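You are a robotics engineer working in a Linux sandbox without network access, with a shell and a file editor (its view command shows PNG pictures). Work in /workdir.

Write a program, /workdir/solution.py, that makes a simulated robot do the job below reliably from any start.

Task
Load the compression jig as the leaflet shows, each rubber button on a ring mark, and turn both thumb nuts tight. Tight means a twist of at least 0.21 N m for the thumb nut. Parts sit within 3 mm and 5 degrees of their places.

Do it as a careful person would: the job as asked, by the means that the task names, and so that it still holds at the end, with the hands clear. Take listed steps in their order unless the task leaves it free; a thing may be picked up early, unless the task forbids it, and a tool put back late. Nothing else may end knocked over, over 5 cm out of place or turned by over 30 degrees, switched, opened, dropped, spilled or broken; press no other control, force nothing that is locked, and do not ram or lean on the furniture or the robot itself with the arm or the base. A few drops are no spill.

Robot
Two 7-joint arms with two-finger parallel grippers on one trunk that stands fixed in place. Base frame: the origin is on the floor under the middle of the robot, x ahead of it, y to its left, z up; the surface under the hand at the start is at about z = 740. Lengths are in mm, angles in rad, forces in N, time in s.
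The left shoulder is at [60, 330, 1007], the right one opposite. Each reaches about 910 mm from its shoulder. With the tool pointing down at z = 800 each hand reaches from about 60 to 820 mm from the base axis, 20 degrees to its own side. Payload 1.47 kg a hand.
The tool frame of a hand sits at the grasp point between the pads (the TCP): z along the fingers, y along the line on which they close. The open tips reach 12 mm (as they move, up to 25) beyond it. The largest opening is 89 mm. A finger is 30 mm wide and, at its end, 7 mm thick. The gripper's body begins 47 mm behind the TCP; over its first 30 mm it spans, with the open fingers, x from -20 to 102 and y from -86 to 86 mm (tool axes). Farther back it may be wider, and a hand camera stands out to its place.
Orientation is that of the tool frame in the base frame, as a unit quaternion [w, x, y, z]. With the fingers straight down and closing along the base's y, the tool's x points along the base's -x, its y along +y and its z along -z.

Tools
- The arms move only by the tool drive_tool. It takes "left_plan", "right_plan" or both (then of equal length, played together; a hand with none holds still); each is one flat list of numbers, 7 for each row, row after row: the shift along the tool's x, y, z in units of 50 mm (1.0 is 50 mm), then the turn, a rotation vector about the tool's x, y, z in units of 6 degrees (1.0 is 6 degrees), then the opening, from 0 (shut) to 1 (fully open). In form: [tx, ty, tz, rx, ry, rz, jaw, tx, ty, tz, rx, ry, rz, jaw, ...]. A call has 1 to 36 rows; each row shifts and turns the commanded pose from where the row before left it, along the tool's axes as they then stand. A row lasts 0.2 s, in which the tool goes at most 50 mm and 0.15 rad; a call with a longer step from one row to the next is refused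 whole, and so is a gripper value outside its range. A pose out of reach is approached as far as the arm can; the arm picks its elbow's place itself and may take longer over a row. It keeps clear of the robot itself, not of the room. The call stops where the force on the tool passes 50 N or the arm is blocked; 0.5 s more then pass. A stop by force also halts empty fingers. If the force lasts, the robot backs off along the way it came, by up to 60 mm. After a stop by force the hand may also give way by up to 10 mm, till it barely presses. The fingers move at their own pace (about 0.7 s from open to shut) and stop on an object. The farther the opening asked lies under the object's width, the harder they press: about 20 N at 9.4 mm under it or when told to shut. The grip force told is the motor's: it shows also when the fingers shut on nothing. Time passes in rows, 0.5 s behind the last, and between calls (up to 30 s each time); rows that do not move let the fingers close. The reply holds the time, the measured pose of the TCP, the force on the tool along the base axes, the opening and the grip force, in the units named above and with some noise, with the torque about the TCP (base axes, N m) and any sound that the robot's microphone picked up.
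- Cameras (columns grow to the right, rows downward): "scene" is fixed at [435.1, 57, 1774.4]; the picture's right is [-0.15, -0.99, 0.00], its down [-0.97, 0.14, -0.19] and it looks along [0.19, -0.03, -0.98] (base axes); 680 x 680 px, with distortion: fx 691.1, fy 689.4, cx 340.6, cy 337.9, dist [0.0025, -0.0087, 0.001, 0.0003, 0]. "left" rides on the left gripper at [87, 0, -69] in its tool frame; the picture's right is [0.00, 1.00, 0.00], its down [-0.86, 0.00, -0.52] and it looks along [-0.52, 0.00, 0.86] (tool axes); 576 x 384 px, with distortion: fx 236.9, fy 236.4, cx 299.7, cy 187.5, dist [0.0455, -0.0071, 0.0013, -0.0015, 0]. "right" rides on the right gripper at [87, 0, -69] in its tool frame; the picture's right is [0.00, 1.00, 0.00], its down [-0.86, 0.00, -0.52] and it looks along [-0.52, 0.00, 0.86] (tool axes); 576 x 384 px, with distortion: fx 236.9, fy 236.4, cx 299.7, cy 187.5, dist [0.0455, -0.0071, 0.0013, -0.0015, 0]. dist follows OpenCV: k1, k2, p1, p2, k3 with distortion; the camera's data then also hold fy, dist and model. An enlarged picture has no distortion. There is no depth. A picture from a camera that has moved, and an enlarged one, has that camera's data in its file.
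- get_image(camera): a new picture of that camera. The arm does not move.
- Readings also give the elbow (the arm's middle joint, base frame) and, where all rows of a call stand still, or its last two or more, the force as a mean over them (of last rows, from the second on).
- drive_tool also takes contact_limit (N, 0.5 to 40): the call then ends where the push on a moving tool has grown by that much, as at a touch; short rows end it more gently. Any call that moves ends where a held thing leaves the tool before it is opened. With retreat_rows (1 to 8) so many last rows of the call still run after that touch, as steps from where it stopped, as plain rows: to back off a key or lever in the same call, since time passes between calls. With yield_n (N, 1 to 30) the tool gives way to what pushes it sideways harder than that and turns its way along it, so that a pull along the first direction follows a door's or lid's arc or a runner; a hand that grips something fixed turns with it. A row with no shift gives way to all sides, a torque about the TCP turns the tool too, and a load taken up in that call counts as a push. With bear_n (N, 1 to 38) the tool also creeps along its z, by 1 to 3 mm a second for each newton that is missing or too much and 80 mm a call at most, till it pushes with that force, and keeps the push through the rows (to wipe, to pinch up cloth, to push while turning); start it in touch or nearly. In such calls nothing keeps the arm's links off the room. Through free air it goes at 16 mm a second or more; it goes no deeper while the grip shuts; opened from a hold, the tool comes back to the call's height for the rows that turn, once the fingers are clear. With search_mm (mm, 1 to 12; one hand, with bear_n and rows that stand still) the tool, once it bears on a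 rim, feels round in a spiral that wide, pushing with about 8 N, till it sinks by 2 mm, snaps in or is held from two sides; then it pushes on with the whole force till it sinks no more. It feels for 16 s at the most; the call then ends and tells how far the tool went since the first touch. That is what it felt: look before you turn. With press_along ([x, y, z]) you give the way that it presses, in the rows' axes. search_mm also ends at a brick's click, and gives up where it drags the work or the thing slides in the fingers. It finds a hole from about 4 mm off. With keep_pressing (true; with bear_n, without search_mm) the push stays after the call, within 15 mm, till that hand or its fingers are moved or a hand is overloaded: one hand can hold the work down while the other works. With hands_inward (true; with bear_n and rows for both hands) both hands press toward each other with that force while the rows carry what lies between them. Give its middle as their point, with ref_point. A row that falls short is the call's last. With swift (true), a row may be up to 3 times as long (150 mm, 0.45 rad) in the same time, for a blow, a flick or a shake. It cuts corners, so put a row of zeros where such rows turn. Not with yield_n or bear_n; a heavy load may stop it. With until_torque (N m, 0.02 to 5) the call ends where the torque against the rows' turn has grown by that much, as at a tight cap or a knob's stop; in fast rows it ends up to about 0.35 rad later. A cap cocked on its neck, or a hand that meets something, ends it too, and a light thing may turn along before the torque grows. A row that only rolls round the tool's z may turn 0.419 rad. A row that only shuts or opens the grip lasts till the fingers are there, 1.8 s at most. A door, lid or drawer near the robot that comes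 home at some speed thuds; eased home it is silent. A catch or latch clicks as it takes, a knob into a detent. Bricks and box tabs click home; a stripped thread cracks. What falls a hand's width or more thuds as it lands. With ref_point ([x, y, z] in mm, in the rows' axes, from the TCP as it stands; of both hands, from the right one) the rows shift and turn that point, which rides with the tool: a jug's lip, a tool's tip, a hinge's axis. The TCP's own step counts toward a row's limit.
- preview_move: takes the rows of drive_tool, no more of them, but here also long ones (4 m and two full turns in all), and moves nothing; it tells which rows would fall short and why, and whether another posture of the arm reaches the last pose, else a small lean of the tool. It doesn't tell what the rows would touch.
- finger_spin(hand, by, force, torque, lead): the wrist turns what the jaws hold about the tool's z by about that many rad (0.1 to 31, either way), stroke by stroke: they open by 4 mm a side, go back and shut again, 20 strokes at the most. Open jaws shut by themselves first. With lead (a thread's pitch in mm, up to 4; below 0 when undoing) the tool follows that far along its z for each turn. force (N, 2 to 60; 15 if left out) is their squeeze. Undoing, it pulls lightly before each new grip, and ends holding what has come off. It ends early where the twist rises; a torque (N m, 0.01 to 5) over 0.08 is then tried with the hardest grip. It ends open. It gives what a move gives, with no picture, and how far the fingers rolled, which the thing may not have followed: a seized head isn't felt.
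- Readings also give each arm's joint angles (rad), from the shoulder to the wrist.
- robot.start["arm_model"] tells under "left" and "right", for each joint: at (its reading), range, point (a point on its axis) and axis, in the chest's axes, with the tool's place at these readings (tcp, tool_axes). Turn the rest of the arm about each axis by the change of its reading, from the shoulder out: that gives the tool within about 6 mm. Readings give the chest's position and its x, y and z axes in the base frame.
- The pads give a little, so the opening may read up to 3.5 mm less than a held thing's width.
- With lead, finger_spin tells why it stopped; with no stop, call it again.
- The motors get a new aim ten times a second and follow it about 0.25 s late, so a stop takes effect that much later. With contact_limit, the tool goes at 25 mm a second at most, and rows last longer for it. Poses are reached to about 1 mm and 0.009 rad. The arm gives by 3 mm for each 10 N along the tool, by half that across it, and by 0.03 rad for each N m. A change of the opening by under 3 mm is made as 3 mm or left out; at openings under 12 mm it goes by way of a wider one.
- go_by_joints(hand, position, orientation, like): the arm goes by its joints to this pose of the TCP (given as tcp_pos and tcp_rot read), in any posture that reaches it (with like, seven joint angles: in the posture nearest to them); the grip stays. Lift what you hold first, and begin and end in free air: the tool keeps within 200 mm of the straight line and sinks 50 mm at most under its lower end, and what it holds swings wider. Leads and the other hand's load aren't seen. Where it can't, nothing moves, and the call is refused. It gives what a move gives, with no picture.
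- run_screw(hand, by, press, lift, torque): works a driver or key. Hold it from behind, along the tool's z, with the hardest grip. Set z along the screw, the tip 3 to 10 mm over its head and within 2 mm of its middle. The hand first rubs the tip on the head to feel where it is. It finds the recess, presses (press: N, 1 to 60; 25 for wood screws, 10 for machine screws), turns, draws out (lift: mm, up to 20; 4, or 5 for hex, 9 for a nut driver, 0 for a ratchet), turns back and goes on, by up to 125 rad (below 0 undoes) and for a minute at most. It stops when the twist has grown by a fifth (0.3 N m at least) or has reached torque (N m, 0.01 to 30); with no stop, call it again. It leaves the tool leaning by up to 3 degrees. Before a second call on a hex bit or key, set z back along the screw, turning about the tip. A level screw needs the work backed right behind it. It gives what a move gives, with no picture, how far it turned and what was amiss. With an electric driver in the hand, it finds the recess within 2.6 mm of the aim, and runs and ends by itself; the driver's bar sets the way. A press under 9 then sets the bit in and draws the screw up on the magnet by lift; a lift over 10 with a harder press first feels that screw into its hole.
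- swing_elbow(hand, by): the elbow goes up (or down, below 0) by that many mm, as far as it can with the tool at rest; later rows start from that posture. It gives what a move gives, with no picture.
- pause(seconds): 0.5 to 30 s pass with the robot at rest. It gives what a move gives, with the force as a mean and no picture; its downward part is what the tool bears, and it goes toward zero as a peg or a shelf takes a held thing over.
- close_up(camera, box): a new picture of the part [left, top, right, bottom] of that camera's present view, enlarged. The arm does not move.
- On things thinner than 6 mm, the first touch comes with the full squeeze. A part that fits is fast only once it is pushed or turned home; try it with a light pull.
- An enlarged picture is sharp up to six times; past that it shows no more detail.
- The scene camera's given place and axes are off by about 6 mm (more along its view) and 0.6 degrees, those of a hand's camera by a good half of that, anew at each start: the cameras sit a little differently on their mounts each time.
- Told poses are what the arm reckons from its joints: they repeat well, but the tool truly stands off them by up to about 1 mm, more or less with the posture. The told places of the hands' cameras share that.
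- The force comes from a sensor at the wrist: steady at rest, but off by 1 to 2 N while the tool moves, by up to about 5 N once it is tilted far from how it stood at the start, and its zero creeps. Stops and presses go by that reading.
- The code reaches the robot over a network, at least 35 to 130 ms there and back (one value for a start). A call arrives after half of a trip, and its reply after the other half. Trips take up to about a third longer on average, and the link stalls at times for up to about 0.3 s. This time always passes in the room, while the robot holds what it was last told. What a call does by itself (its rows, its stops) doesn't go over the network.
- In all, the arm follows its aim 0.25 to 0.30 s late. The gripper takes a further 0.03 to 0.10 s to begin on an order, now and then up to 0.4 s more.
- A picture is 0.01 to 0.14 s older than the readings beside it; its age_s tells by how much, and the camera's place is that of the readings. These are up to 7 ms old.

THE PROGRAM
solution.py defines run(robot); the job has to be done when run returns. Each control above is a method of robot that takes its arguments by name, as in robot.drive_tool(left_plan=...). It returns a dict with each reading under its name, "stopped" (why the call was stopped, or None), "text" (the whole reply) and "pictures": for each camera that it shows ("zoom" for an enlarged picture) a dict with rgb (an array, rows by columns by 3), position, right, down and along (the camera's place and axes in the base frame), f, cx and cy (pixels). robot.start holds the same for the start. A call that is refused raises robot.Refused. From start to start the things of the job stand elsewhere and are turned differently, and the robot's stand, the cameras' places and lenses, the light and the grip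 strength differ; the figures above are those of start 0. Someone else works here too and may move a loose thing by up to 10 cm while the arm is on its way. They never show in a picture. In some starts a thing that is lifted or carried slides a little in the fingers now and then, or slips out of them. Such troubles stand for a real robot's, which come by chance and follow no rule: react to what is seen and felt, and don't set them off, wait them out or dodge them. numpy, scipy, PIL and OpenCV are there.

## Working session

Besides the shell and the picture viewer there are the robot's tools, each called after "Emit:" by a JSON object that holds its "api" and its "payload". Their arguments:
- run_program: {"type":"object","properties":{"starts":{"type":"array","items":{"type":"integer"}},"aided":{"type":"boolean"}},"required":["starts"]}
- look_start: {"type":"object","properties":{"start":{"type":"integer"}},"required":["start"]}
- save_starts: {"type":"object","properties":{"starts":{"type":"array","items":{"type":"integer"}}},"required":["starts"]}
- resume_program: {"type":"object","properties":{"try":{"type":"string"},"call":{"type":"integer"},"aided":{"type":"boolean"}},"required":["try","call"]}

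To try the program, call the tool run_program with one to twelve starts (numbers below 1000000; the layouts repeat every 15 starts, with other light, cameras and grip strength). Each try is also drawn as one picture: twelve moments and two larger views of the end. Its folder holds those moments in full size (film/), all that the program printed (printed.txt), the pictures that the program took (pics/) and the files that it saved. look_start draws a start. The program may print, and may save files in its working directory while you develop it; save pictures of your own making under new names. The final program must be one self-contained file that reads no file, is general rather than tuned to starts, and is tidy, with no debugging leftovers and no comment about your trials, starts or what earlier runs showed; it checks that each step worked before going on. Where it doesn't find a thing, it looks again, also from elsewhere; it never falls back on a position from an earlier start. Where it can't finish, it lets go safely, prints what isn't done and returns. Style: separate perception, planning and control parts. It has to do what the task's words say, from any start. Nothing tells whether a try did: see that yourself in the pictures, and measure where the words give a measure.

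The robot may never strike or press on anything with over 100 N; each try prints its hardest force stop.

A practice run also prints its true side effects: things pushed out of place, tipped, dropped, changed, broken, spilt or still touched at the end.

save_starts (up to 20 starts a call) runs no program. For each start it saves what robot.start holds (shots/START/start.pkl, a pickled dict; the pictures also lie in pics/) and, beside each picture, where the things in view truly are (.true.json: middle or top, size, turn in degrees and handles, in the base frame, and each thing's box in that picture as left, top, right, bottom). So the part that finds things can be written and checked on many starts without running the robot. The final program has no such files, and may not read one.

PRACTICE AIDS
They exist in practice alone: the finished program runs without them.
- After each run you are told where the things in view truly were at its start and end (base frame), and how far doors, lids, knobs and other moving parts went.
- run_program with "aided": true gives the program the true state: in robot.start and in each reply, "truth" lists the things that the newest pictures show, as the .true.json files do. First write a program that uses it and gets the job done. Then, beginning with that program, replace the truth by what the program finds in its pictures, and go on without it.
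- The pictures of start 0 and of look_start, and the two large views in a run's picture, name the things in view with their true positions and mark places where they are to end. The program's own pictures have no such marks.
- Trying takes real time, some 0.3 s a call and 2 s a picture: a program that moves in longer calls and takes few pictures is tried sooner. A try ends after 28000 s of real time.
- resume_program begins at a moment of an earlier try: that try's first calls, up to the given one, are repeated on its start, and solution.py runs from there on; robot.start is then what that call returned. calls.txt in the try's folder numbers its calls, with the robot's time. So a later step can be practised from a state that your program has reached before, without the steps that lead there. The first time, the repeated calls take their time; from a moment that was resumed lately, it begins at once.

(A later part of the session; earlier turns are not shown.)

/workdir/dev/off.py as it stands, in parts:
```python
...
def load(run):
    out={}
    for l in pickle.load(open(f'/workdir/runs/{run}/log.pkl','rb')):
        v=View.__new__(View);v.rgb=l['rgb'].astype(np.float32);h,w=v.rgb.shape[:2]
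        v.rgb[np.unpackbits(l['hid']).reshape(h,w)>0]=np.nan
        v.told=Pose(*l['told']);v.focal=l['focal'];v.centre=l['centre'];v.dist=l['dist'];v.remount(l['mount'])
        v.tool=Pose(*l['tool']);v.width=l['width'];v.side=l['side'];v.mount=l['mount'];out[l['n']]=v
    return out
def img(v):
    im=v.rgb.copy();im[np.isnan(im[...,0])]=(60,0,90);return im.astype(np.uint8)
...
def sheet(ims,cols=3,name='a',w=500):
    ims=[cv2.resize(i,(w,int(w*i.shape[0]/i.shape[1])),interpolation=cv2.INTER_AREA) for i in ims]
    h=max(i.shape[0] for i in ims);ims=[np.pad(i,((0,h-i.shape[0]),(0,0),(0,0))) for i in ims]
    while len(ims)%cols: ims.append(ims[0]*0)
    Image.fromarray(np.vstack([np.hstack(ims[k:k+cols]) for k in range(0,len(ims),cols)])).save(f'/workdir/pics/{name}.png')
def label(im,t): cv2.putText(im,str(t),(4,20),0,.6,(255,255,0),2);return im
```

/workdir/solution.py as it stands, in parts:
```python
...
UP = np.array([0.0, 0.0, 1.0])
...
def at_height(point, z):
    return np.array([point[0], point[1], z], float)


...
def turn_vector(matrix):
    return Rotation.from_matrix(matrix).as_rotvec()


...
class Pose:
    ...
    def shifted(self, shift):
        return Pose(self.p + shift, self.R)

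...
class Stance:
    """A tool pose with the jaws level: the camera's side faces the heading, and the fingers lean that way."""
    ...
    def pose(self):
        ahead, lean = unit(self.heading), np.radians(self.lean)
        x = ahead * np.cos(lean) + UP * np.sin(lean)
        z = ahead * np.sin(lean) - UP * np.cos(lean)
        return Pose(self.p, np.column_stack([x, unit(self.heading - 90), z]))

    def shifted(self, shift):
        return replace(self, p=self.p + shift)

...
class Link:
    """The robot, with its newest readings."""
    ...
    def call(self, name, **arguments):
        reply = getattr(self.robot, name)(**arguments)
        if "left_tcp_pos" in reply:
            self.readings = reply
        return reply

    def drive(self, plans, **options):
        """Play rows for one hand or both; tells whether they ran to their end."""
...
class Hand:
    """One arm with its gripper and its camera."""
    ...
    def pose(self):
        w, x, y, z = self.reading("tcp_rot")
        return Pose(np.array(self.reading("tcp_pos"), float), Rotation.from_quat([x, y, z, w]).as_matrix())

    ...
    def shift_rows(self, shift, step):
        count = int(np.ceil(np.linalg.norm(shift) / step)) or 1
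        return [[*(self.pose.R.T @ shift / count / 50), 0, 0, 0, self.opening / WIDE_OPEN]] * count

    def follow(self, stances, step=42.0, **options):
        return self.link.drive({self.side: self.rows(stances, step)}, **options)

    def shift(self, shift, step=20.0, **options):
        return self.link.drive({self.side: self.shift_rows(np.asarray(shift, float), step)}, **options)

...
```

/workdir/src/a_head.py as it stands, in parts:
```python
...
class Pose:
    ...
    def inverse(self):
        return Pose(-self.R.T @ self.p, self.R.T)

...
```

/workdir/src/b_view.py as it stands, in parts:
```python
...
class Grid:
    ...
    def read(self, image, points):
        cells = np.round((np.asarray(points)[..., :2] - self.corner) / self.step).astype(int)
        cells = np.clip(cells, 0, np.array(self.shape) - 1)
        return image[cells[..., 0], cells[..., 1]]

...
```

```bash
cd /workdir; cat src/e_ctrl.py dev/e5.py dev/dbg.py dev/off.py; cat runs/011_start4/printed.txt | cut -c1-260 | head -150
```

```text
# ---------------------------------------------------------------------------
# Control
# ---------------------------------------------------------------------------

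class Setback(Exception):
    """A step did not work out; the job looks again and retries."""


class Link:
    """The robot, with its newest readings."""

    def __init__(self, robot):
        self.robot = robot
        self.readings = robot.start

    def call(self, name, **arguments):
        reply = getattr(self.robot, name)(**arguments)
        if "left_tcp_pos" in reply:
            self.readings = reply
        return reply

    def drive(self, plans, **options):
        """Play rows for one hand or both; tells whether they ran to their end."""
        length = max(map(len, plans.values()))
        for first in range(0, length, 36):
            chunks = {}
            for side, rows in plans.items():
                padded = rows + [[0.0] * 6 + rows[-1][6:]] * (length - len(rows))
                chunks[side + "_plan"] = [float(value) for row in padded[first:first + 36] for value in row]
            reply = self.call("drive_tool", **chunks, **options)
            if reply["stopped"] or any("out of reach" in key for key in reply):
                return False
        return True

    def picture(self, camera):
        return self.call("get_image", camera=camera)["pictures"][camera]

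    def close_up(self, camera, whole, points):
        """An enlarged picture of the points, given a view of the camera's whole picture."""
        pixels = whole.project(points)
        size = np.array(whole.rgb.shape[1::-1], float)
        half = size * np.clip((np.ptp(pixels, axis=0) / size).max(), 1 / 6, 1.0) / 2
        middle = np.clip((pixels.min(0) + pixels.max(0)) / 2, half, size - half)
        box = np.clip([*(middle - half), *(middle + half)], 0, [*size, *size])
        return self.call("close_up", camera=camera, box=[float(value) for value in box])["pictures"]["zoom"]


class Hand:
    """One arm with its gripper and its camera."""

    def __init__(self, link, side):
        self.link, self.side = link, side
        self.opening = WIDE_OPEN
        self.mount = np.zeros(6)
        self.calibrated = False
        self.start_picture = link.readings["pictures"][side]
        self.lens = self.pose.inverse() @ View(self.start_picture).told

    def reading(self, name):
        return self.link.readings[f"{self.side}_{name}"]

    @property
    def pose(self):
        w, x, y, z = self.reading("tcp_rot")
        return Pose(np.array(self.reading("tcp_pos"), float), Rotation.from_quat([x, y, z, w]).as_matrix())

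    @property
    def stance(self):
        """The present stance, its heading counted the way the wrist is wound."""
        pose = self.pose
        wound = np.degrees(self.reading("joint angles")[6]) * (1 if self.side == "left" else -1)
        rough = outward(self.side, pose.p) + wound
        heading = rough + wrap(bearing(pose.R[:, 1]) + 90 - rough)
        return Stance(pose.p, heading, float(np.degrees(np.arcsin(pose.R[2, 0]))))

    @property
    def width(self):
        return self.reading("gripper_width")

    @property
    def force(self):
        return np.array(self.reading("force"), float)

    def rows(self, stances, step):
        """Rows that lead from the present pose through the stances, at most step mm each."""
        way = [self.stance] + list(stances)
        lengths = [max(np.linalg.norm(b.p - a.p) / step, np.hypot(b.heading - a.heading, b.lean - a.lean) / 7.5, 1e-6)
                   for a, b in zip(way, way[1:])]
        marks = np.concatenate([[0], np.cumsum(lengths)])
        rows, last = [], self.pose
        for mark in np.linspace(0, marks[-1], int(np.ceil(marks[-1])) + 1)[1:]:
            leg = min(np.searchsorted(marks, mark) - 1, len(lengths) - 1)
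            pose = way[leg].toward(way[leg + 1], (mark - marks[leg]) / lengths[leg]).pose
            change = last.inverse() @ pose
            rows.append([*(change.p / 50), *(np.degrees(turn_vector(change.R)) / 6), self.opening / WIDE_OPEN])
            last = pose
        return rows

    def shift_rows(self, shift, step):
        count = int(np.ceil(np.linalg.norm(shift) / step)) or 1
        return [[*(self.pose.R.T @ shift / count / 50), 0, 0, 0, self.opening / WIDE_OPEN]] * count

    def follow(self, stances, step=42.0, **options):
        return self.link.drive({self.side: self.rows(stances, step)}, **options)

    def shift(self, shift, step=20.0, **options):
        return self.link.drive({self.side: self.shift_rows(np.asarray(shift, float), step)}, **options)

    def settle(self, stance, within=0.3, turns=False):
        """Go to a stance nearby and take out what the arm misses it by."""
        goal = stance.pose
        for _ in range(4):
            pose = self.pose
            askew = np.degrees(np.linalg.norm(turn_vector(goal.R @ pose.R.T))) > (0.17 if turns else 0.8)
            if askew:
                self.follow([stance], 10.0)
            elif np.linalg.norm(goal.p - pose.p) > within:
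                self.shift(goal.p - pose.p, 10.0)
            else:
                return

    def set_opening(self, opening):
        self.opening = opening
        self.link.drive({self.side: [[0.0] * 6 + [opening / WIDE_OPEN]]})

    def look(self, points=None):
        """A view from the hand's camera with the fingers blanked; enlarged round the points, if given."""
        if points is None:
            view = View(self.link.picture(self.side), self.mount)
        else:
            whole = View(self.start_picture)
            whole.told = self.pose @ self.lens
            whole.remount(self.mount)
            view = View(self.link.close_up(self.side, whole, points), self.mount)
        view.hide(finger_solids(self.pose, self.width, 1.2 if self.calibrated else 5.0))
        return view


def run(robot):
    link=Link(robot);H={s:Hand(link,s) for s in('left','right')};L,R=H['left'],H['right']
    def park(h): h.follow([replace(h.stance,p=at_height(h.pose.p,max(900,h.pose.p[2]))),Stance(np.array([330,430 if h.side=='left' else -430,930.]),-60 if h.side=='left' else 60,0)])
    park(L)
    base={}
    for h in (R,L):
        jig=Pose.level([758,-15,756],90);S=[]
        az=outward(h.side,jig.p);sg=1 if h is R else -1
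        for dh,lean in((85,5),(20,25),(-60,10)):
            st=camera_stance(h.side,jig.p,az+sg*dh,lean,215);print('stance',st.p,st.heading)
            h.follow([st]);v=h.look()
            p,q=locate_marks(v,jig,20,(-3,0,3),(5,5,8,0,0,3));print(p.p,p.yaw,q);S.append((v,p))
        h.mount,base[h.side],e=calibrate_mount(S);h.calibrated=True
        print('MOUNT',h.side,h.mount[:3],h.mount[3:]*1000,base[h.side].p,base[h.side].yaw,e)
        park(h)
    def pick(h,kind,xy,heading,lean):
        top=at_height(xy,TABLE+SHAPES[kind].height);w=grip_width(kind);h.opening=w+14
        st=grasp_stance(kind,top,heading,lean);h.follow([replace(h.stance,p=at_height(h.pose.p,max(h.pose.p[2],st.p[2]+100))),st.shifted(UP*100),st.shifted(UP*45)])
        v=h.look();p,q=locate_round_part(v,kind,Pose(top),10,(3,3,.3,0,0,0));print('seen',kind,p.p,q)
        st=grasp_stance(kind,at_height(p.p,top[2]),heading,lean)
        h.follow([st.shifted(UP*22)]);h.shift(st.p-h.pose.p,3,contact_limit=5);h.set_opening(0)
        held=h.pose.inverse()@Pose(at_height(p.p,top[2]))
        h.shift(UP*40)
        g=h.pose@held;v=h.look(column(g.p,17,g.p[2]-12,g.p[2]));p,q=locate_round_part(v,kind,g,4,(3,3,1,0,0,0));print('held',p.p-g.p,q)
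        return h.pose.inverse()@p
    def carry(h,held,top,heading,lean):
        st=Stance(np.zeros(3),heading,lean);st=st.shifted(top-(st.pose@held).p);return st
    for h,xy,k in((L,(674,47),1),(R,(672,-48),0)):
        heading=outward(h.side,np.array([*xy,0.]))
        held=pick(h,'spacer',xy,heading,22)
        stud=base[h.side].along(STUDS[k],STUD_LENGTH)
        st=carry(h,held,stud+UP*(9.4+8)-unit(heading)*24,heading,22)
        h.follow([replace(h.stance,p=at_height(h.pose.p,st.p[2])),st],30)
        g=h.pose@held
        v=h.look(np.r_[column(g.p,14,g.p[2]-10,g.p[2]),column(stud,9,stud[2]-20,stud[2])])
        s,q=locate_stud(v,stud,15);print('stud',s-stud,q)
        st=carry(h,held,s+UP*(9.4+4),heading,22);h.settle(st)
        h.look(column((h.pose@held).p,17,stud[2],stud[2]+13))
        h.shift(-UP*12,1,contact_limit=4)
        h.shift(-UP*61,5,contact_limit=6)
        h.set_opening(36);h.shift(UP*90)
        h.look()
        if h is L:
            held=pick(h,'spacer',(682,-4),-40,12)
            st=carry(h,held,np.array([560,120,749.4+1]),-40,12);h.follow([st.shifted(UP*40),st.shifted(UP*10)]);h.shift(st.p-h.pose.p,3,contact_limit=4);h.set_opening(36);h.shift(UP*50)
        else:
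            held=pick(h,'nut',(652,-105),40,0)
            st=carry(h,held,np.array([570,-45,757+1]),40,0);h.follow([st.shifted(UP*40),st.shifted(UP*10)]);h.shift(st.p-h.pose.p,3,contact_limit=4);h.set_opening(42);h.shift(UP*50)
        park(h)
    # drag
    S={}
    for h,k,hd in((L,1,-35),(R,0,35)):
        c=base[h.side].along(STUDS[k],38);t=Stance(np.zeros(3),hd,22).pose;h.opening=26
        S[h.side]=Stance(c-tip_length(10)*t.R[:,2]+4*t.R[:,0],hd,22);print(reach_margin(h.side,S[h.side].shifted(UP*55)))
        h.follow([S[h.side].shifted(UP*55)]);h.shift(-UP*55,5,contact_limit=6)
    for h in(L,R): h.opening=0
    link.drive({s:[[0.]*7] for s in H})
    for k in range(2): link.drive({s:H[s].shift_rows(np.array([-22.5,0,0]),3) for s in H})
    for h in(L,R): h.opening=26
    link.drive({s:[[0.]*6+[26/89]] for s in H})
    link.drive({s:H[s].shift_rows(UP*55,20) for s in H})
    park(L);park(R)


# ---- practice-only logging ----
import pickle as _pk, time as _time
np.set_printoptions(precision=2,suppress=True,linewidth=200)
_LOG=[];_N=[0]
_call0=Link.call
def _call(self,name,**a):
    r=_call0(self,name,**a);_N[0]+=1
    if 'left_tcp_pos' in r and name not in('get_image','close_up'):
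        sides=[k[:-5] for k in a if k.endswith('_plan')] or ([a['hand']] if 'hand' in a else ['left','right'])
        extra={k[:50]:str(v)[:230] for k,v in r.items() if k not in('text','pictures','truth','arm_model','time','stopped') and not k.startswith(('left_','right_','chest')) and 'joints allow' not in k}
        for h in sides:
            n=len(a.get(h+'_plan',[]))//7
            print('  #%d %s %s t%.0f n%d'%(_N[0],name[:5],h[0],r['time'],n),np.array(r[h+'_tcp_pos']),'F',r[h+'_force'],'T',r[h+'_wrist_torque'],'w',r[h+'_gripper_width'],r[h+'_finger_force'],'j4,7',r[h+'_joint angles'][3],r[h+'_joint angles'][6],{k:v for k,v in a.items() if not k.endswith('_plan')} or '',extra or '')
    return r
Link.call=_call
_look0=Hand.look
def _look(self,*a,**k):
    v=_look0(self,*a,**k)
    _LOG.append(dict(n=_N[0],side=self.side,rgb=np.nan_to_num(v.rgb).astype(np.uint8),hid=np.packbits(np.isnan(v.rgb[...,0])),told=(v.told.p,v.told.R),focal=v.focal,centre=v.centre,dist=v.dist,mount=self.mount,tool=(self.pose.p,self.pose.R),width=self.width))
    print('  #%d look %s f%.0f'%(_N[0],self.side[0],v.focal[0]))
    return v
Hand.look=_look
_run0=run
def run(robot):
    try: _run0(robot)
    finally: _pk.dump(_LOG,open('log.pkl','wb'))
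import pickle,glob,json,sys,time
from PIL import Image
exec(compile(''.join(open(f).read() for f in sorted(glob.glob('/workdir/src/*.py'))),'sol','exec'))
np.set_printoptions(precision=2,suppress=True,linewidth=200)
def load(run):
    out={}
    for l in pickle.load(open(f'/workdir/runs/{run}/log.pkl','rb')):
        v=View.__new__(View);v.rgb=l['rgb'].astype(np.float32);h,w=v.rgb.shape[:2]
        v.rgb[np.unpackbits(l['hid']).reshape(h,w)>0]=np.nan
        v.told=Pose(*l['told']);v.focal=l['focal'];v.centre=l['centre'];v.dist=l['dist'];v.remount(l['mount'])
        v.tool=Pose(*l['tool']);v.width=l['width'];v.side=l['side'];v.mount=l['mount'];out[l['n']]=v
    return out
def img(v):
    im=v.rgb.copy();im[np.isnan(im[...,0])]=(60,0,90);return im.astype(np.uint8)
def draw(im,v,pts,col=(255,0,0)):
    for u in v.project(pts): cv2.circle(im,(int(u[0]*16),int(u[1]*16)),8,col,-1,cv2.LINE_AA,4)
def sheet(ims,cols=3,name='a',w=500):
    ims=[cv2.resize(i,(w,int(w*i.shape[0]/i.shape[1])),interpolation=cv2.INTER_AREA) for i in ims]
    h=max(i.shape[0] for i in ims);ims=[np.pad(i,((0,h-i.shape[0]),(0,0),(0,0))) for i in ims]
    while len(ims)%cols: ims.append(ims[0]*0)
    Image.fromarray(np.vstack([np.hstack(ims[k:k+cols]) for k in range(0,len(ims),cols)])).save(f'/workdir/pics/{name}.png')
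def label(im,t): cv2.putText(im,str(t),(4,20),0,.6,(255,255,0),2);return im
  #1 drive l t4 n17 [330.  430.9 930.2] F [0.7, 0.3, 0.1] T [-0.04, 0.1, 0.0] w 88.8 0.1 j4,7 2.677 -1.101  
stance [705.51 -52.25 883.92] 109.28915190541242
  #2 drive r t8 n10 [704.9 -51.6 885.1] F [0.2, -0.1, 0.0] T [0.01, 0.03, 0.0] w 88.8 0.0 j4,7 0.733 -1.759  
  #3 look r f237
[753.18 -11.47 762.74] 89.91795100685555 1.0
stance [717.6  -54.41 871.59] 44.289151905412425
  #4 drive r t10 n10 [718.2 -54.9 872.4] F [0.4, 0.1, 0.1] T [-0.01, 0.03, 0.02] w 88.8 0.0 j4,7 1.436 -1.026  
  #5 look r f237
[754.92 -11.04 763.77] 90.03017409803846 1.0
stance [711.04 -13.75 882.26] -35.710848094587575
  #6 drive r t14 n11 [710.7 -14.2 880.1] F [0.2, -0.1, -0.3] T [0.02, 0.02, 0.0] w 88.8 0.0 j4,7 0.717 0.85  
  #7 look r f237
[760.62 -13.41 763.45] 89.957238977967 1.0
MOUNT right [ 2.31 -0.88  9.25] [-2.33  3.21 -9.83] [756.42 -13.46 754.62] 90.57650724041171 0.06005666676099608
  #8 drive r t18 n14 [ 330.5 -429.2  930.1] F [0.2, 0.0, -0.2] T [-0.01, 0.03, -0.01] w 88.8 0.1 j4,7 2.672 -1.787  
stance [696.01  29.22 883.92] -111.30177546767221
  #9 drive l t23 n13 [696.3  29.3 884.3] F [0.1, 0.2, -0.4] T [-0.03, 0.02, 0.0] w 88.8 0.0 j4,7 0.754 -1.602  
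  #10 look l f237
[756.79 -10.02 756.41] 90.06142576748981 1.0
stance [719.01  25.81 871.59] -46.301775467672215
  #11 drive l t26 n10 [718.7  25.3 869.7] F [0.4, 0.3, 0.0] T [-0.02, 0.05, -0.03] w 88.8 0.0 j4,7 1.415 -0.792  
  #12 look l f237
[753.69 -13.65 755.55] 90.17107884766611 1.0
stance [698.64  -8.06 882.26] 33.698224532327785
  #13 drive l t29 n11 [699.7  -7.5 882.8] F [0.4, 0.4, 0.0] T [-0.05, 0.03, 0.0] w 88.8 0.0 j4,7 0.737 0.951  
  #14 look l f237
[756.76 -18.35 756.86] 90.1924972330604 1.0
MOUNT left [-1.98 -2.82 -0.72] [ 2.56 -3.47 -0.51] [758.05 -14.26 755.96] 90.14029567277359 0.03336591127154165
  #15 drive l t33 n15 [330.  429.8 929.2] F [0.3, 0.2, 0.5] T [-0.03, 0.05, 0.0] w 88.8 0.1 j4,7 2.641 -0.747  
  #16 drive l t37 n14 [671.5  46.3 815.9] F [0.2, -0.4, 0.3] T [0.05, 0.02, 0.0] w 38.0 0.0 j4,7 1.656 0.614  
  #17 look l f237
seen spacer [673.98  47.89 749.42] 0.55
  #18 drive l t38 n1 [670.9  50.7 790.8] F [0.4, 0.5, 0.1] T [-0.04, 0.05, -0.03] w 38.0 0.0 j4,7 1.658 0.654  
  #19 drive l t40 n7 [671.4  49.5 770. ] F [-0.1, 0.1, -0.1] T [0.01, -0.03, 0.01] w 38.0 0.0 j4,7 1.639 0.7 {'contact_limit': 5} 
  #20 drive l t41 n1 [671.4  49.5 770.1] F [0.0, 0.0, -0.2] T [0.01, -0.03, 0.01] w 23.5 27.5 j4,7 1.639 0.7  
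  #21 drive l t42 n2 [670.9  49.9 809.3] F [0.3, 0.1, -0.6] T [0.01, 0.02, 0.0] w 23.5 27.8 j4,7 1.656 0.656  
  #22 look l f1345
held [1.09 0.52 0.52] 0.48333333333333334
  #23 drive l t44 n5 [732.8  68.  867.5] F [0.3, -0.2, -0.2] T [0.05, 0.03, 0.01] w 23.5 28.0 j4,7 1.379 0.426  
  #24 look l f952
stud [ 0.44 -0.15  0.  ] 0.8056617975234985
  #25 drive l t45 n3 [754.7  59.7 862.8] F [0.2, 0.3, -0.3] T [-0.03, 0.02, -0.02] w 23.5 27.6 j4,7 1.234 0.38  
  #26 drive l t46 n1 [754.3  57.8 863.2] F [-0.2, 0.3, -0.1] T [-0.02, -0.03, 0.0] w 23.5 27.5 j4,7 1.227 0.38  
  #27 drive l t47 n1 [755.3  58.9 862.6] F [0.2, 0.4, -0.2] T [-0.03, 0.03, -0.02] w 23.5 27.6 j4,7 1.223 0.379  
  #28 drive l t48 n1 [754.4  58.7 863.8] F [0.1, 0.3, -0.5] T [-0.02, 0.0, -0.01] w 23.5 28.6 j4,7 1.23 0.38  
  #29 look l f1344
  #30 drive l t51 n12 [753.8  58.7 851.7] F [3.0, -0.6, -0.3] T [-0.07, 0.02, -0.03] w 23.5 27.8 j4,7 1.244 0.384 {'contact_limit': 4} 
  #31 drive l t54 n13 [754.1  59.  791.1] F [4.1, -1.9, -0.1] T [-0.03, 0.0, 0.0] w 23.5 28.0 j4,7 1.246 0.424 {'contact_limit': 6} 
  #32 drive l t55 n1 [752.9  59.9 791.4] F [0.3, 0.2, 0.0] T [-0.01, 0.03, -0.02] w 35.7 0.0 j4,7 1.255 0.426  
  #33 drive l t56 n5 [753.4  59.6 881.9] F [-0.3, 0.4, 0.0] T [-0.03, -0.06, -0.01] w 35.7 0.1 j4,7 1.23 0.372  
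  #34 look l f237
  #35 drive l t58 n4 [681.5  -4.2 814.6] F [0.3, 0.0, 0.4] T [0.02, 0.03, -0.01] w 38.9 0.1 j4,7 1.265 0.213  
  #36 look l f237
seen spacer [685.12   3.68 749.43] 0.425
  #37 drive l t60 n1 [683.9   4.9 791.3] F [0.2, 0.3, -0.1] T [-0.04, 0.03, -0.01] w 38.9 0.1 j4,7 1.272 0.215  
  #38 drive l t62 n8 [684.1   4.5 769.4] F [0.2, 0.6, -0.3] T [-0.08, 0.01, -0.02] w 38.9 0.0 j4,7 1.267 0.223 {'contact_limit': 5} 
  #39 drive l t63 n1 [684.2   4.7 769.5] F [0.1, 0.1, -0.4] T [-0.02, 0.01, 0.0] w 0.0 22.8 j4,7 1.267 0.223  
  #40 drive l t64 n2 [683.4   3.8 809. ] F [0.4, 0.3, 0.1] T [-0.04, 0.06, -0.01] w 0.0 22.7 j4,7 1.269 0.211  
  #41 look l f1368
held [ 3.75 -4.    0.  ] 0.0
  #42 drive l t66 n5 [555.5 125.2 780.6] F [0.1, 0.5, -0.1] T [-0.06, 0.01, -0.01] w 0.0 22.6 j4,7 2.089 0.351  
  #43 drive l t68 n4 [555.7 125.4 770.4] F [0.5, 0.2, 0.1] T [-0.02, 0.06, -0.02] w 0.0 23.0 j4,7 2.084 0.365 {'contact_limit': 4} 
  #44 drive l t68 n1 [555.7 125.5 770.3] F [0.3, 0.1, 0.1] T [-0.01, 0.05, -0.01] w 35.9 0.0 j4,7 2.084 0.367  
  #45 drive l t70 n3 [555.6 126.  820.5] F [0.3, 0.4, -0.2] T [-0.04, 0.04, -0.01] w 35.9 0.1 j4,7 2.094 0.297  
  #46 drive l t73 n11 [330.4 429.1 931.5] F [0.2, 0.6, 0.1] T [-0.08, 0.03, 0.0] w 35.9 0.0 j4,7 2.608 -0.606  
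  #47 drive r t77 n14 [667.3 -49.6 813.8] F [0.2, 0.4, 0.1] T [-0.04, 0.03, 0.0] w 38.4 0.1 j4,7 1.672 -0.646  
  #48 look r f237
seen spacer [681.47 -53.35 749.41] 0.5583333333333333
  #49 drive r t78 n1 [679.3 -54.6 792.2] F [0.2, 0.2, 0.2] T [-0.01, 0.04, 0.0] w 38.4 0.0 j4,7 1.627 -0.679  
  #50 drive r t80 n8 [678.8 -54.5 770.3] F [0.2, 0.1, 0.2] T [-0.02, 0.05, 0.0] w 38.4 0.1 j4,7 1.621 -0.703 {'contact_limit': 5} 
  #51 drive r t81 n1 [678.6 -54.4 770.4] F [0.3, 0.2, 0.5] T [0.0, 0.05, 0.0] w 22.9 27.6 j4,7 1.621 -0.703  
  #52 drive r t82 n2 [677.8 -55.1 810.4] F [0.2, 0.3, -0.2] T [-0.03, 0.04, 0.0] w 22.9 28.2 j4,7 1.641 -0.665  
  #53 look r f1243
held [-0.35  1.43 -0.41] 0.575
  #54 drive r t85 n5 [734.2 -95.9 865.9] F [0.3, 0.3, 0.0] T [-0.03, 0.07, -0.01] w 22.9 28.1 j4,7 1.428 -0.635  
  #55 look r f908
stud [-0.14 -0.56  0.  ] 0.7039651274681091
  #56 drive r t87 n3 [754.6 -89.1 864.4] F [0.3, 0.2, -0.2] T [-0.02, 0.05, 0.01] w 22.9 27.9 j4,7 1.297 -0.592  
  #57 drive r t88 n1 [754.5 -89.2 863.3] F [0.1, 0.4, -0.1] T [-0.04, 0.04, -0.01] w 22.9 28.3 j4,7 1.299 -0.592  
  #58 drive r t89 n1 [754.4 -88.1 862.3] F [0.2, 0.1, -0.1] T [0.0, 0.04, 0.01] w 22.9 27.5 j4,7 1.297 -0.592  
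  #59 drive r t89 n1 [754.6 -88.  863.2] F [0.4, 0.2, -0.2] T [-0.01, 0.06, 0.01] w 22.9 27.9 j4,7 1.297 -0.59  
  #60 look r f1247
  #61 drive r t92 n12 [754.4 -88.9 851.7] F [3.0, 0.4, 0.2] T [-0.05, 0.02, -0.01] w 22.9 28.0 j4,7 1.309 -0.602 {'contact_limit': 4} 
  #62 drive r t96 n13 [754.1 -88.9 791.6] F [3.3, 1.0, 1.0] T [0.01, -0.04, 0.0] w 22.9 27.9 j4,7 1.311 -0.654 {'contact_limit': 6} 
  #63 drive r t97 n1 [753.3 -89.  790.7] F [0.3, 0.3, 0.2] T [-0.03, 0.05, 0.0] w 35.9 0.2 j4,7 1.316 -0.656  
  #64 drive r t99 n5 [753.5 -88.9 880.1] F [0.1, 0.1, 0.1] T [-0.01, 0.03, 0.0] w 35.9 0.1 j4,7 1.299 -0.574  
  #65 look r f237
  #66 drive r t101 n5 [ 651.6 -105.8  813.9] F [0.1, 0.3, 0.2] T [-0.03, 0.02, -0.01] w 44.1 0.1 j4,7 1.412 -0.745  
  #67 look r f237
seen nut [ 651.74 -104.96  756.78] 0.7166666666666667
  #68 drive r t103 n1 [ 652.7 -105.   791.4] F [0.2, 0.1, -0.1] T [-0.01, 0.03, 0.0] w 44.1 0.0 j4,7 1.424 -0.752  
  #69 drive r t105 n8 [ 651.7 -104.2  769.2] F [0.1, 0.2, 0.0] T [-0.02, 0.01, 0.0] w 44.1 0.1 j4,7 1.435 -0.761 {'contact_limit': 5} 
  #70 drive r t106 n1 [ 651.7 -104.5  769.2] F [0.3, -0.2, 0.2] T [-0.02, 0.03, 0.0] w 29.6 28.4 j4,7 1.435 -0.761  
  #71 drive r t107 n2 [ 651.  -104.5  808.7] F [0.2, 0.2, -0.8] T [-0.04, 0.03, 0.0] w 29.6 27.4 j4,7 1.426 -0.747  
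  #72 look r f1272
held [-0.98  1.36  0.17] 0.4583333333333333
  #73 drive r t109 n4 [571.3 -46.2 780.2] F [0.2, 0.1, -0.4] T [-0.01, 0.02, 0.0] w 29.6 28.1 j4,7 1.696 -0.677  
  #74 drive r t110 n4 [571.2 -45.1 770.1] F [0.3, 0.1, -0.6] T [-0.01, 0.04, 0.0] w 29.6 27.9 j4,7 1.696 -0.681 {'contact_limit': 4} 
  #75 drive r t111 n1 [571.2 -45.1 770.3] F [0.3, 0.2, 0.1] T [-0.02, 0.05, 0.0] w 41.6 0.1 j4,7 1.696 -0.681  
  #76 drive r t113 n3 [570.7 -45.1 820.7] F [0.2, 0.4, 0.1] T [-0.03, 0.03, 0.0] w 41.6 0.2 j4,7 1.688 -0.651  
  #77 drive r t116 n13 [ 328.5 -429.9  929.3] F [0.3, -0.4, 0.1] T [0.05, 0.05, 0.0] w 41.6 0.0 j4,7 2.683 -1.717  
61.7742815441934
  #78 drive l t120 n14 [755.1  64.1 873.3] F [0.6, 0.2, 0.1] T [0.0, 0.08, -0.03] w 26.0 0.1 j4,7 1.208 0.159  
  #79 drive l t124 n11 [754.7  62.4 819.6] F [0.4, 0.3, 0.3] T [-0.01, 0.06, -0.03] w 26.0 0.0 j4,7 1.227 0.19 {'contact_limit': 6} 
71.26578591471377
  #80 drive r t128 n14 [752.  -89.4 873.8] F [0.1, 0.1, 0.2] T [-0.01, 0.03, 0.01] w 25.6 0.1 j4,7 1.316 0.024  
  #81 drive r t132 n11 [751.6 -88.4 818.3] F [0.4, 0.2, 0.4] T [-0.02, 0.08, 0.01] w 25.6 0.0 j4,7 1.335 0.059 {'contact_limit': 6} 
  #82 drive l t132 n1 [753.6  60.5 819.3] F [-1.6, -1.9, 0.5] T [0.0, 0.11, -0.04] w 9.7 27.2 j4,7 1.227 0.188  
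  #82 drive r t132 n1 [752.6 -90.7 817.6] F [1.6, -2.0, 0.2] T [-0.05, 0.07, -0.01] w 9.7 27.9 j4,7 1.335 0.066  
  #83 drive l t135 n8 [735.3  63.1 819.1] F [4.1, -1.2, 0.1] T [-0.04, -0.06, -0.05] w 9.7 27.5 j4,7 1.36 0.258  
  #83 drive r t135 n8 [730.5 -88.5 816.8] F [5.1, 1.4, 0.3] T [-0.01, 0.04, -0.04] w 9.7 28.0 j4,7 1.463 0.117  
  #84 drive l t137 n8 [714.   63.5 818.5] F [5.4, -0.9, 0.3] T [-0.02, -0.06, 0.01] w 9.7 28.4 j4,7 1.477 0.321  
  #84 drive r t137 n8 [708.1 -88.6 816.7] F [4.0, 1.4, 0.2] T [-0.02, -0.01, -0.01] w 9.7 27.6 j4,7 1.578 0.164  
  #85 drive l t138 n1 [714.1  63.5 818.4] F [0.3, 0.2, 0.4] T [0.01, 0.05, -0.03] w 26.5 0.0 j4,7 1.475 0.321  
  #85 drive r t138 n1 [707.1 -89.  818.9] F [0.4, 0.2, 0.3] T [-0.03, 0.08, 0.01] w 26.5 0.1 j4,7 1.583 0.164  
  #86 drive l t140 n3 [710.7  62.8 873.8] F [0.3, 0.0, 0.2] T [0.04, 0.04, -0.01] w 26.5 0.1 j4,7 1.466 0.284  
  #86 drive r t140 n3 [707.  -90.  873.4] F [0.1, 0.1, 0.1] T [0.0, 0.03, 0.0] w 26.5 0.2 j4,7 1.569 0.129  
  #87 drive l t144 n14 [331.8 430.1 929.5] F [0.6, 0.0, 0.2] T [0.0, 0.08, -0.01] w 26.5 0.1 j4,7 2.608 -0.6  
  #88 drive r t147 n13 [ 329.2 -429.6  929.1] F [0.2, 0.2, 0.1] T [-0.02, 0.03, 0.0] w 26.5 0.2 j4,7 2.642 -0.731  
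```

```bash
cd /workdir; cat > dev/q1.py <<'E'
exec(open('/workdir/dev/off.py').read())
V=load('011_start4')
sheet([label(img(V[n]),n) for n in (17,22,24,29,34,36,48,53,55,60,67,72)],3,w=520)
E
python dev/q1.py; ls runs/011_start4 runs/011_start4/film; ls shots/4 shots/4/pics
```

```text
runs/011_start4:
calls.txt
film
film.png
log.pkl
pics
printed.txt
solution.py

runs/011_start4/film:
00_0s.png
01_14s.png
02_29s.png
03_42s.png
04_54s.png
05_66s.png
06_78s.png
07_93s.png
08_105s.png
09_120s.png
10_135s.png
11_147s.png
shots/4:
pics
start.pkl

shots/4/pics:
000_left.json
000_left.png
000_left.true.json
000_right.json
000_right.png
000_right.true.json
000_scene.json
000_scene.png
000_scene.true.json
```

View /workdir/pics/a.png

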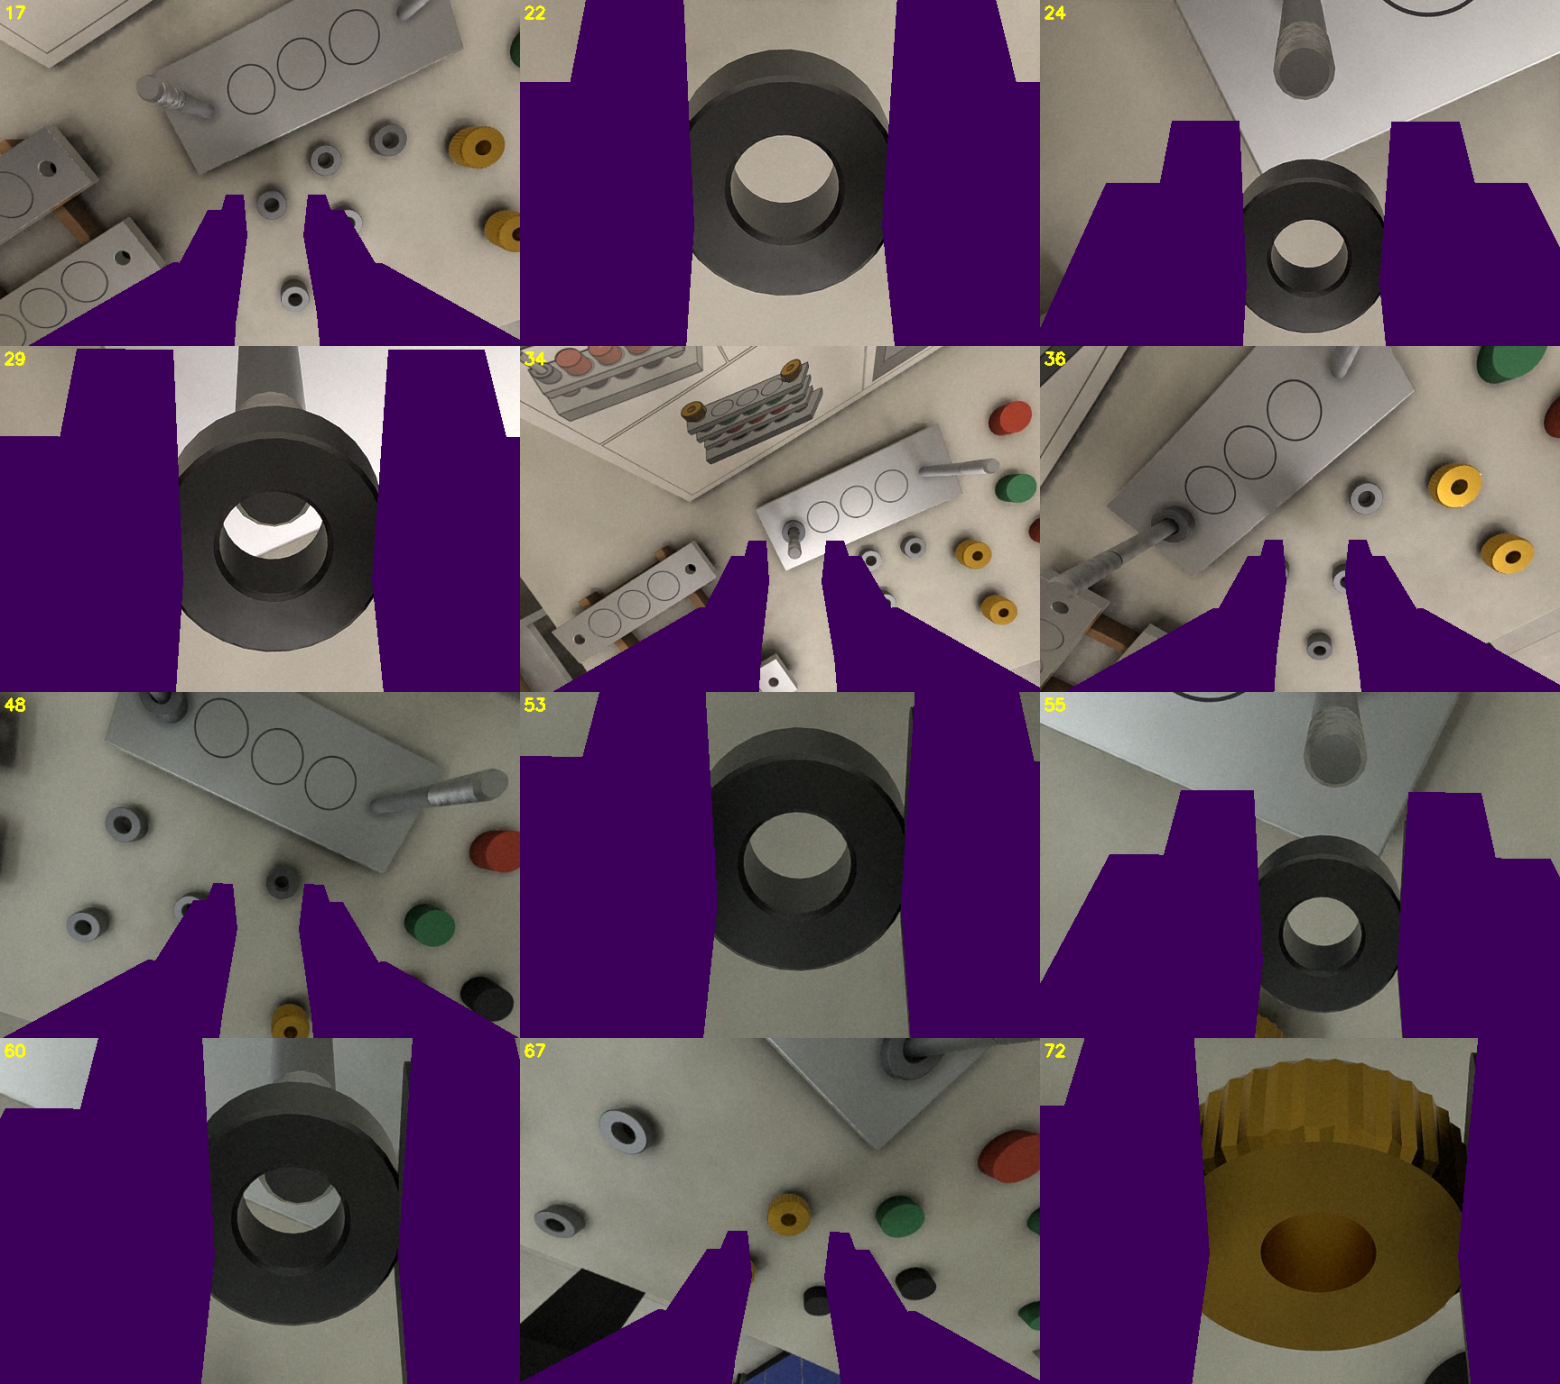

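View /workdir/runs/011_start4/film.png

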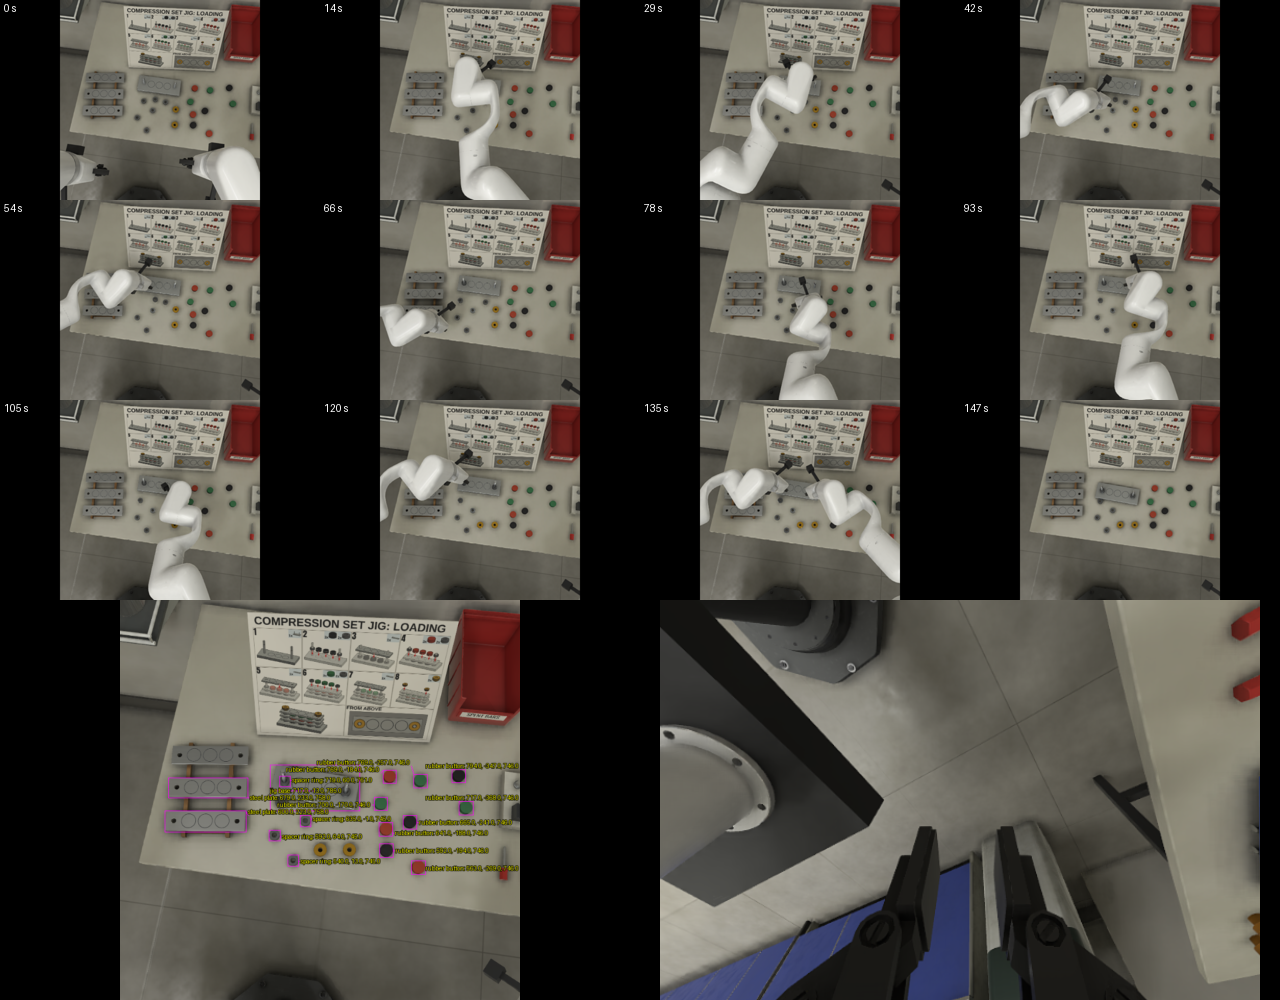

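```bash
cd /workdir; cat > dev/q2.py <<'E'
exec(open('/workdir/dev/off.py').read())
V=load('011_start4')
for n in (17,22,24): 
    v=V[n];l=v.tool.inverse()@v.told;print(n,l.p,l.R[:,2],v.focal,v.centre)
import pickle
L=pickle.load(open('/workdir/runs/009_start0/log.pkl','rb'));print(type(L),len(L),[ (k.keys() if isinstance(k,dict) else type(k)) for k in L][:3])
E
python dev/q2.py; cat dev/t1.py; cat dev/e4.py; python -c "
import json;d=json.load(open('/workdir/shots/4/pics/000_scene.true.json'));print(json.dumps(d)[:900])"
```

```text
17 [ 85.98  -0.43 -68.18] [-0.52 -0.    0.85] [236.9 236.4] [299.2 187. ]
22 [ 86.66  -0.38 -69.58] [-0.52  0.    0.86] [1345.4 1345.4] [ 268.3 -161.4]
24 [ 86.78  -0.52 -69.59] [-0.52 -0.    0.86] [951.5 951.5] [280.7  23.4]
<class 'list'> 3 [dict_keys(['tag', 'cam', 'pic', 'state']), dict_keys(['tag', 'cam', 'pic', 'state']), dict_keys(['tag', 'cam', 'pic', 'state'])]
import pickle,json,sys,glob,time
exec(open('/workdir/src/a_head.py').read()+open('/workdir/src/b_view.py').read())
from PIL import Image
from collections import Counter
np.set_printoptions(precision=2,suppress=True,linewidth=160)
T=[]
ids=list(range(15))+list(range(1000,1015))+list(range(2015,2020))
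for i in ids:
    d=pickle.load(open(f'/workdir/shots/{i}/start.pkl','rb'));v=View(d['pictures']['scene'])
    t=time.time()
    g=Grid((700,-40),(260,440))
    rgb=v.sample(g.points(TABLE));white=table_colour(v.sample(Grid((670,-40),(150,330),2).points(TABLE)))
    bare=bare_bench(rgb,white)
    F=find_round_parts(v,g,TABLE,white)+find_marked_bars(v,g,TABLE+20)
    sur=g.band_mean(bare,22,40)
    F=[f for f in F if f.kind in('plate','base') or g.read(sur,f.p)>.1]
    c=Counter(f.kind for f in F)
    bad={k:c[k] for k in list(KIT)+['base'] if c[k]!=KIT.get(k,1)}
    print(i,bad,{k:round(min(f.score for f in F if f.kind==k),2) for k in c},round(time.time()-t,1))
    im=np.nan_to_num(rgb).clip(0,255).astype(np.uint8).copy();im[bare]=im[bare]*np.array([.7,.8,1.])
    for f in F:
        a,b=((f.p[:2]-g.corner)).astype(int);cv2.circle(im,(b,a),20,(255,0,255),2);cv2.putText(im,f.kind[:2]+'%.1f'%f.score,(b-20,a-20),0,.7,(255,255,0),2)
    cv2.putText(im,str(i),(10,30),0,1,(255,0,0),2)
    if bad or len(T)<2: T.append(cv2.resize(im,(500,296),interpolation=cv2.INTER_AREA))
T=T[:12]
while len(T)%3: T.append(T[0]*0)
Image.fromarray(np.vstack([np.hstack(T[k:k+3]) for k in range(0,len(T),3)])).save('/workdir/pics/a.png')
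def run(robot):
    b=Bot(robot); R=Arm(b,'right'); L=Arm(b,'left')
    if b.r['right_joint angles'][6]>0: R.psi=-180
    a=R.plan([330,-430,930],np.sign(R.psi)*90,0,n=14);c=L.plan([330,430,930],-90,0,n=14)
    b.r=robot.drive_tool(left_plan=c,right_plan=a)
    print(b.r['right_joint angles'],b.r['left_joint angles'],[k for k in b.r if 'reach' in k])
    f=b.pic('scene')
    for cy in(-220,140):
        u=project(f,[[x,cy+y,740] for x in(490,900) for y in(-205,205)])
        lo=u.min(0).clip(0,680);hi=u.max(0).clip(0,680)
        b.pic('scene',[*lo,*hi])
    b.save()
{"time_s": 0.0, "things": [{"name": "jig base", "centre": [758.0, -15.0, 785.0], "size": [200.0, 76.0, 90.0], "yaw": -90.0, "tilt": 0, "foot_top_z": [740.0, 830.0], "box": [262, 255, 412, 327]}, {"name": "rubber button", "centre": [592.0, -194.0, 746.0], "size": [29.0, 29.0, 12.0], "yaw": -93.0, "tilt": 0, "foot_top_z": [740.0, 752.0], "box": [441, 414, 464, 437]}, {"name": "rubber button", "centre": [665.0, -241.0, 746.0], "size": [29.0, 29.0, 12.0], "yaw": -90.0, "tilt": 0, "foot_top_z": [740.0, 752.0], "box": [481, 366, 504, 389]}, {"name": "rubber button", "centre": [794.0, -347.0, 746.0], "size": [29.0, 29.0, 12.0], "yaw": -121.0, "tilt": 0, "foot_top_z": [740.0, 752.0], "box": [564, 288, 587, 310]}, {"name": "spacer ring", "centre": [674.0, 47.0, 745.0], "size": [24.0, 23.0, 9.0], "yaw": -84.0, "tilt": 0, "foot_top_z": [740.0, 749.0], "box": [276, 334, 294, 352]}, {"name": "spacer 
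```

```bash
cd /workdir; cat > dev/e6.py <<'E'
def run(robot):
    np.set_printoptions(precision=2,suppress=True)
    link=Link(robot);h=Hand(link,'right');h.opening=40
    st=Stance(np.array([690,-90,870.]),20,10)
    h.follow([replace(h.stance,p=at_height(h.pose.p,930)),st.shifted(UP*40),st])
    a=h.pose.p;r=robot.get_image(camera='right');print([k for k in r if k!='pictures'])
    link.call('pause',seconds=.5);print('after',h.pose.p-a,h.pose.p-st.p)
    rng=np.random.default_rng(0)
    for size,still in((1,0),(1,2),(3,0),(12,0)):
        E=[];D=[];A=[]
        for k in range(10):
            d=rng.normal(size=3);d*=size/np.linalg.norm(d)
            a=h.pose
            link.drive({'right':h.shift_rows(d,3)+[[0.]*6+[40/89]]*still});b=h.pose.p
            link.call('pause',seconds=.5)
            E.append(h.pose.p-a.p-d);D.append(h.pose.p-b);A.append(turn_vector(h.pose.R@a.R.T)*1000)
            if size==1 and still==0: print(d,E[-1],D[-1],A[-1])
        print(size,still,'err',np.std(E,0),np.mean(E,0),'late',np.std(D,0),'ang',np.std(A,0))
    for k in range(8):
        a=h.pose.p;d=UP*(-8 if k%4<2 else 8);h.shift(d,1.5,contact_limit=4);print(d,h.pose.p-a-d)
E
cat src/*.py dev/e6.py > solution.py
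```

```text
(no output)
```

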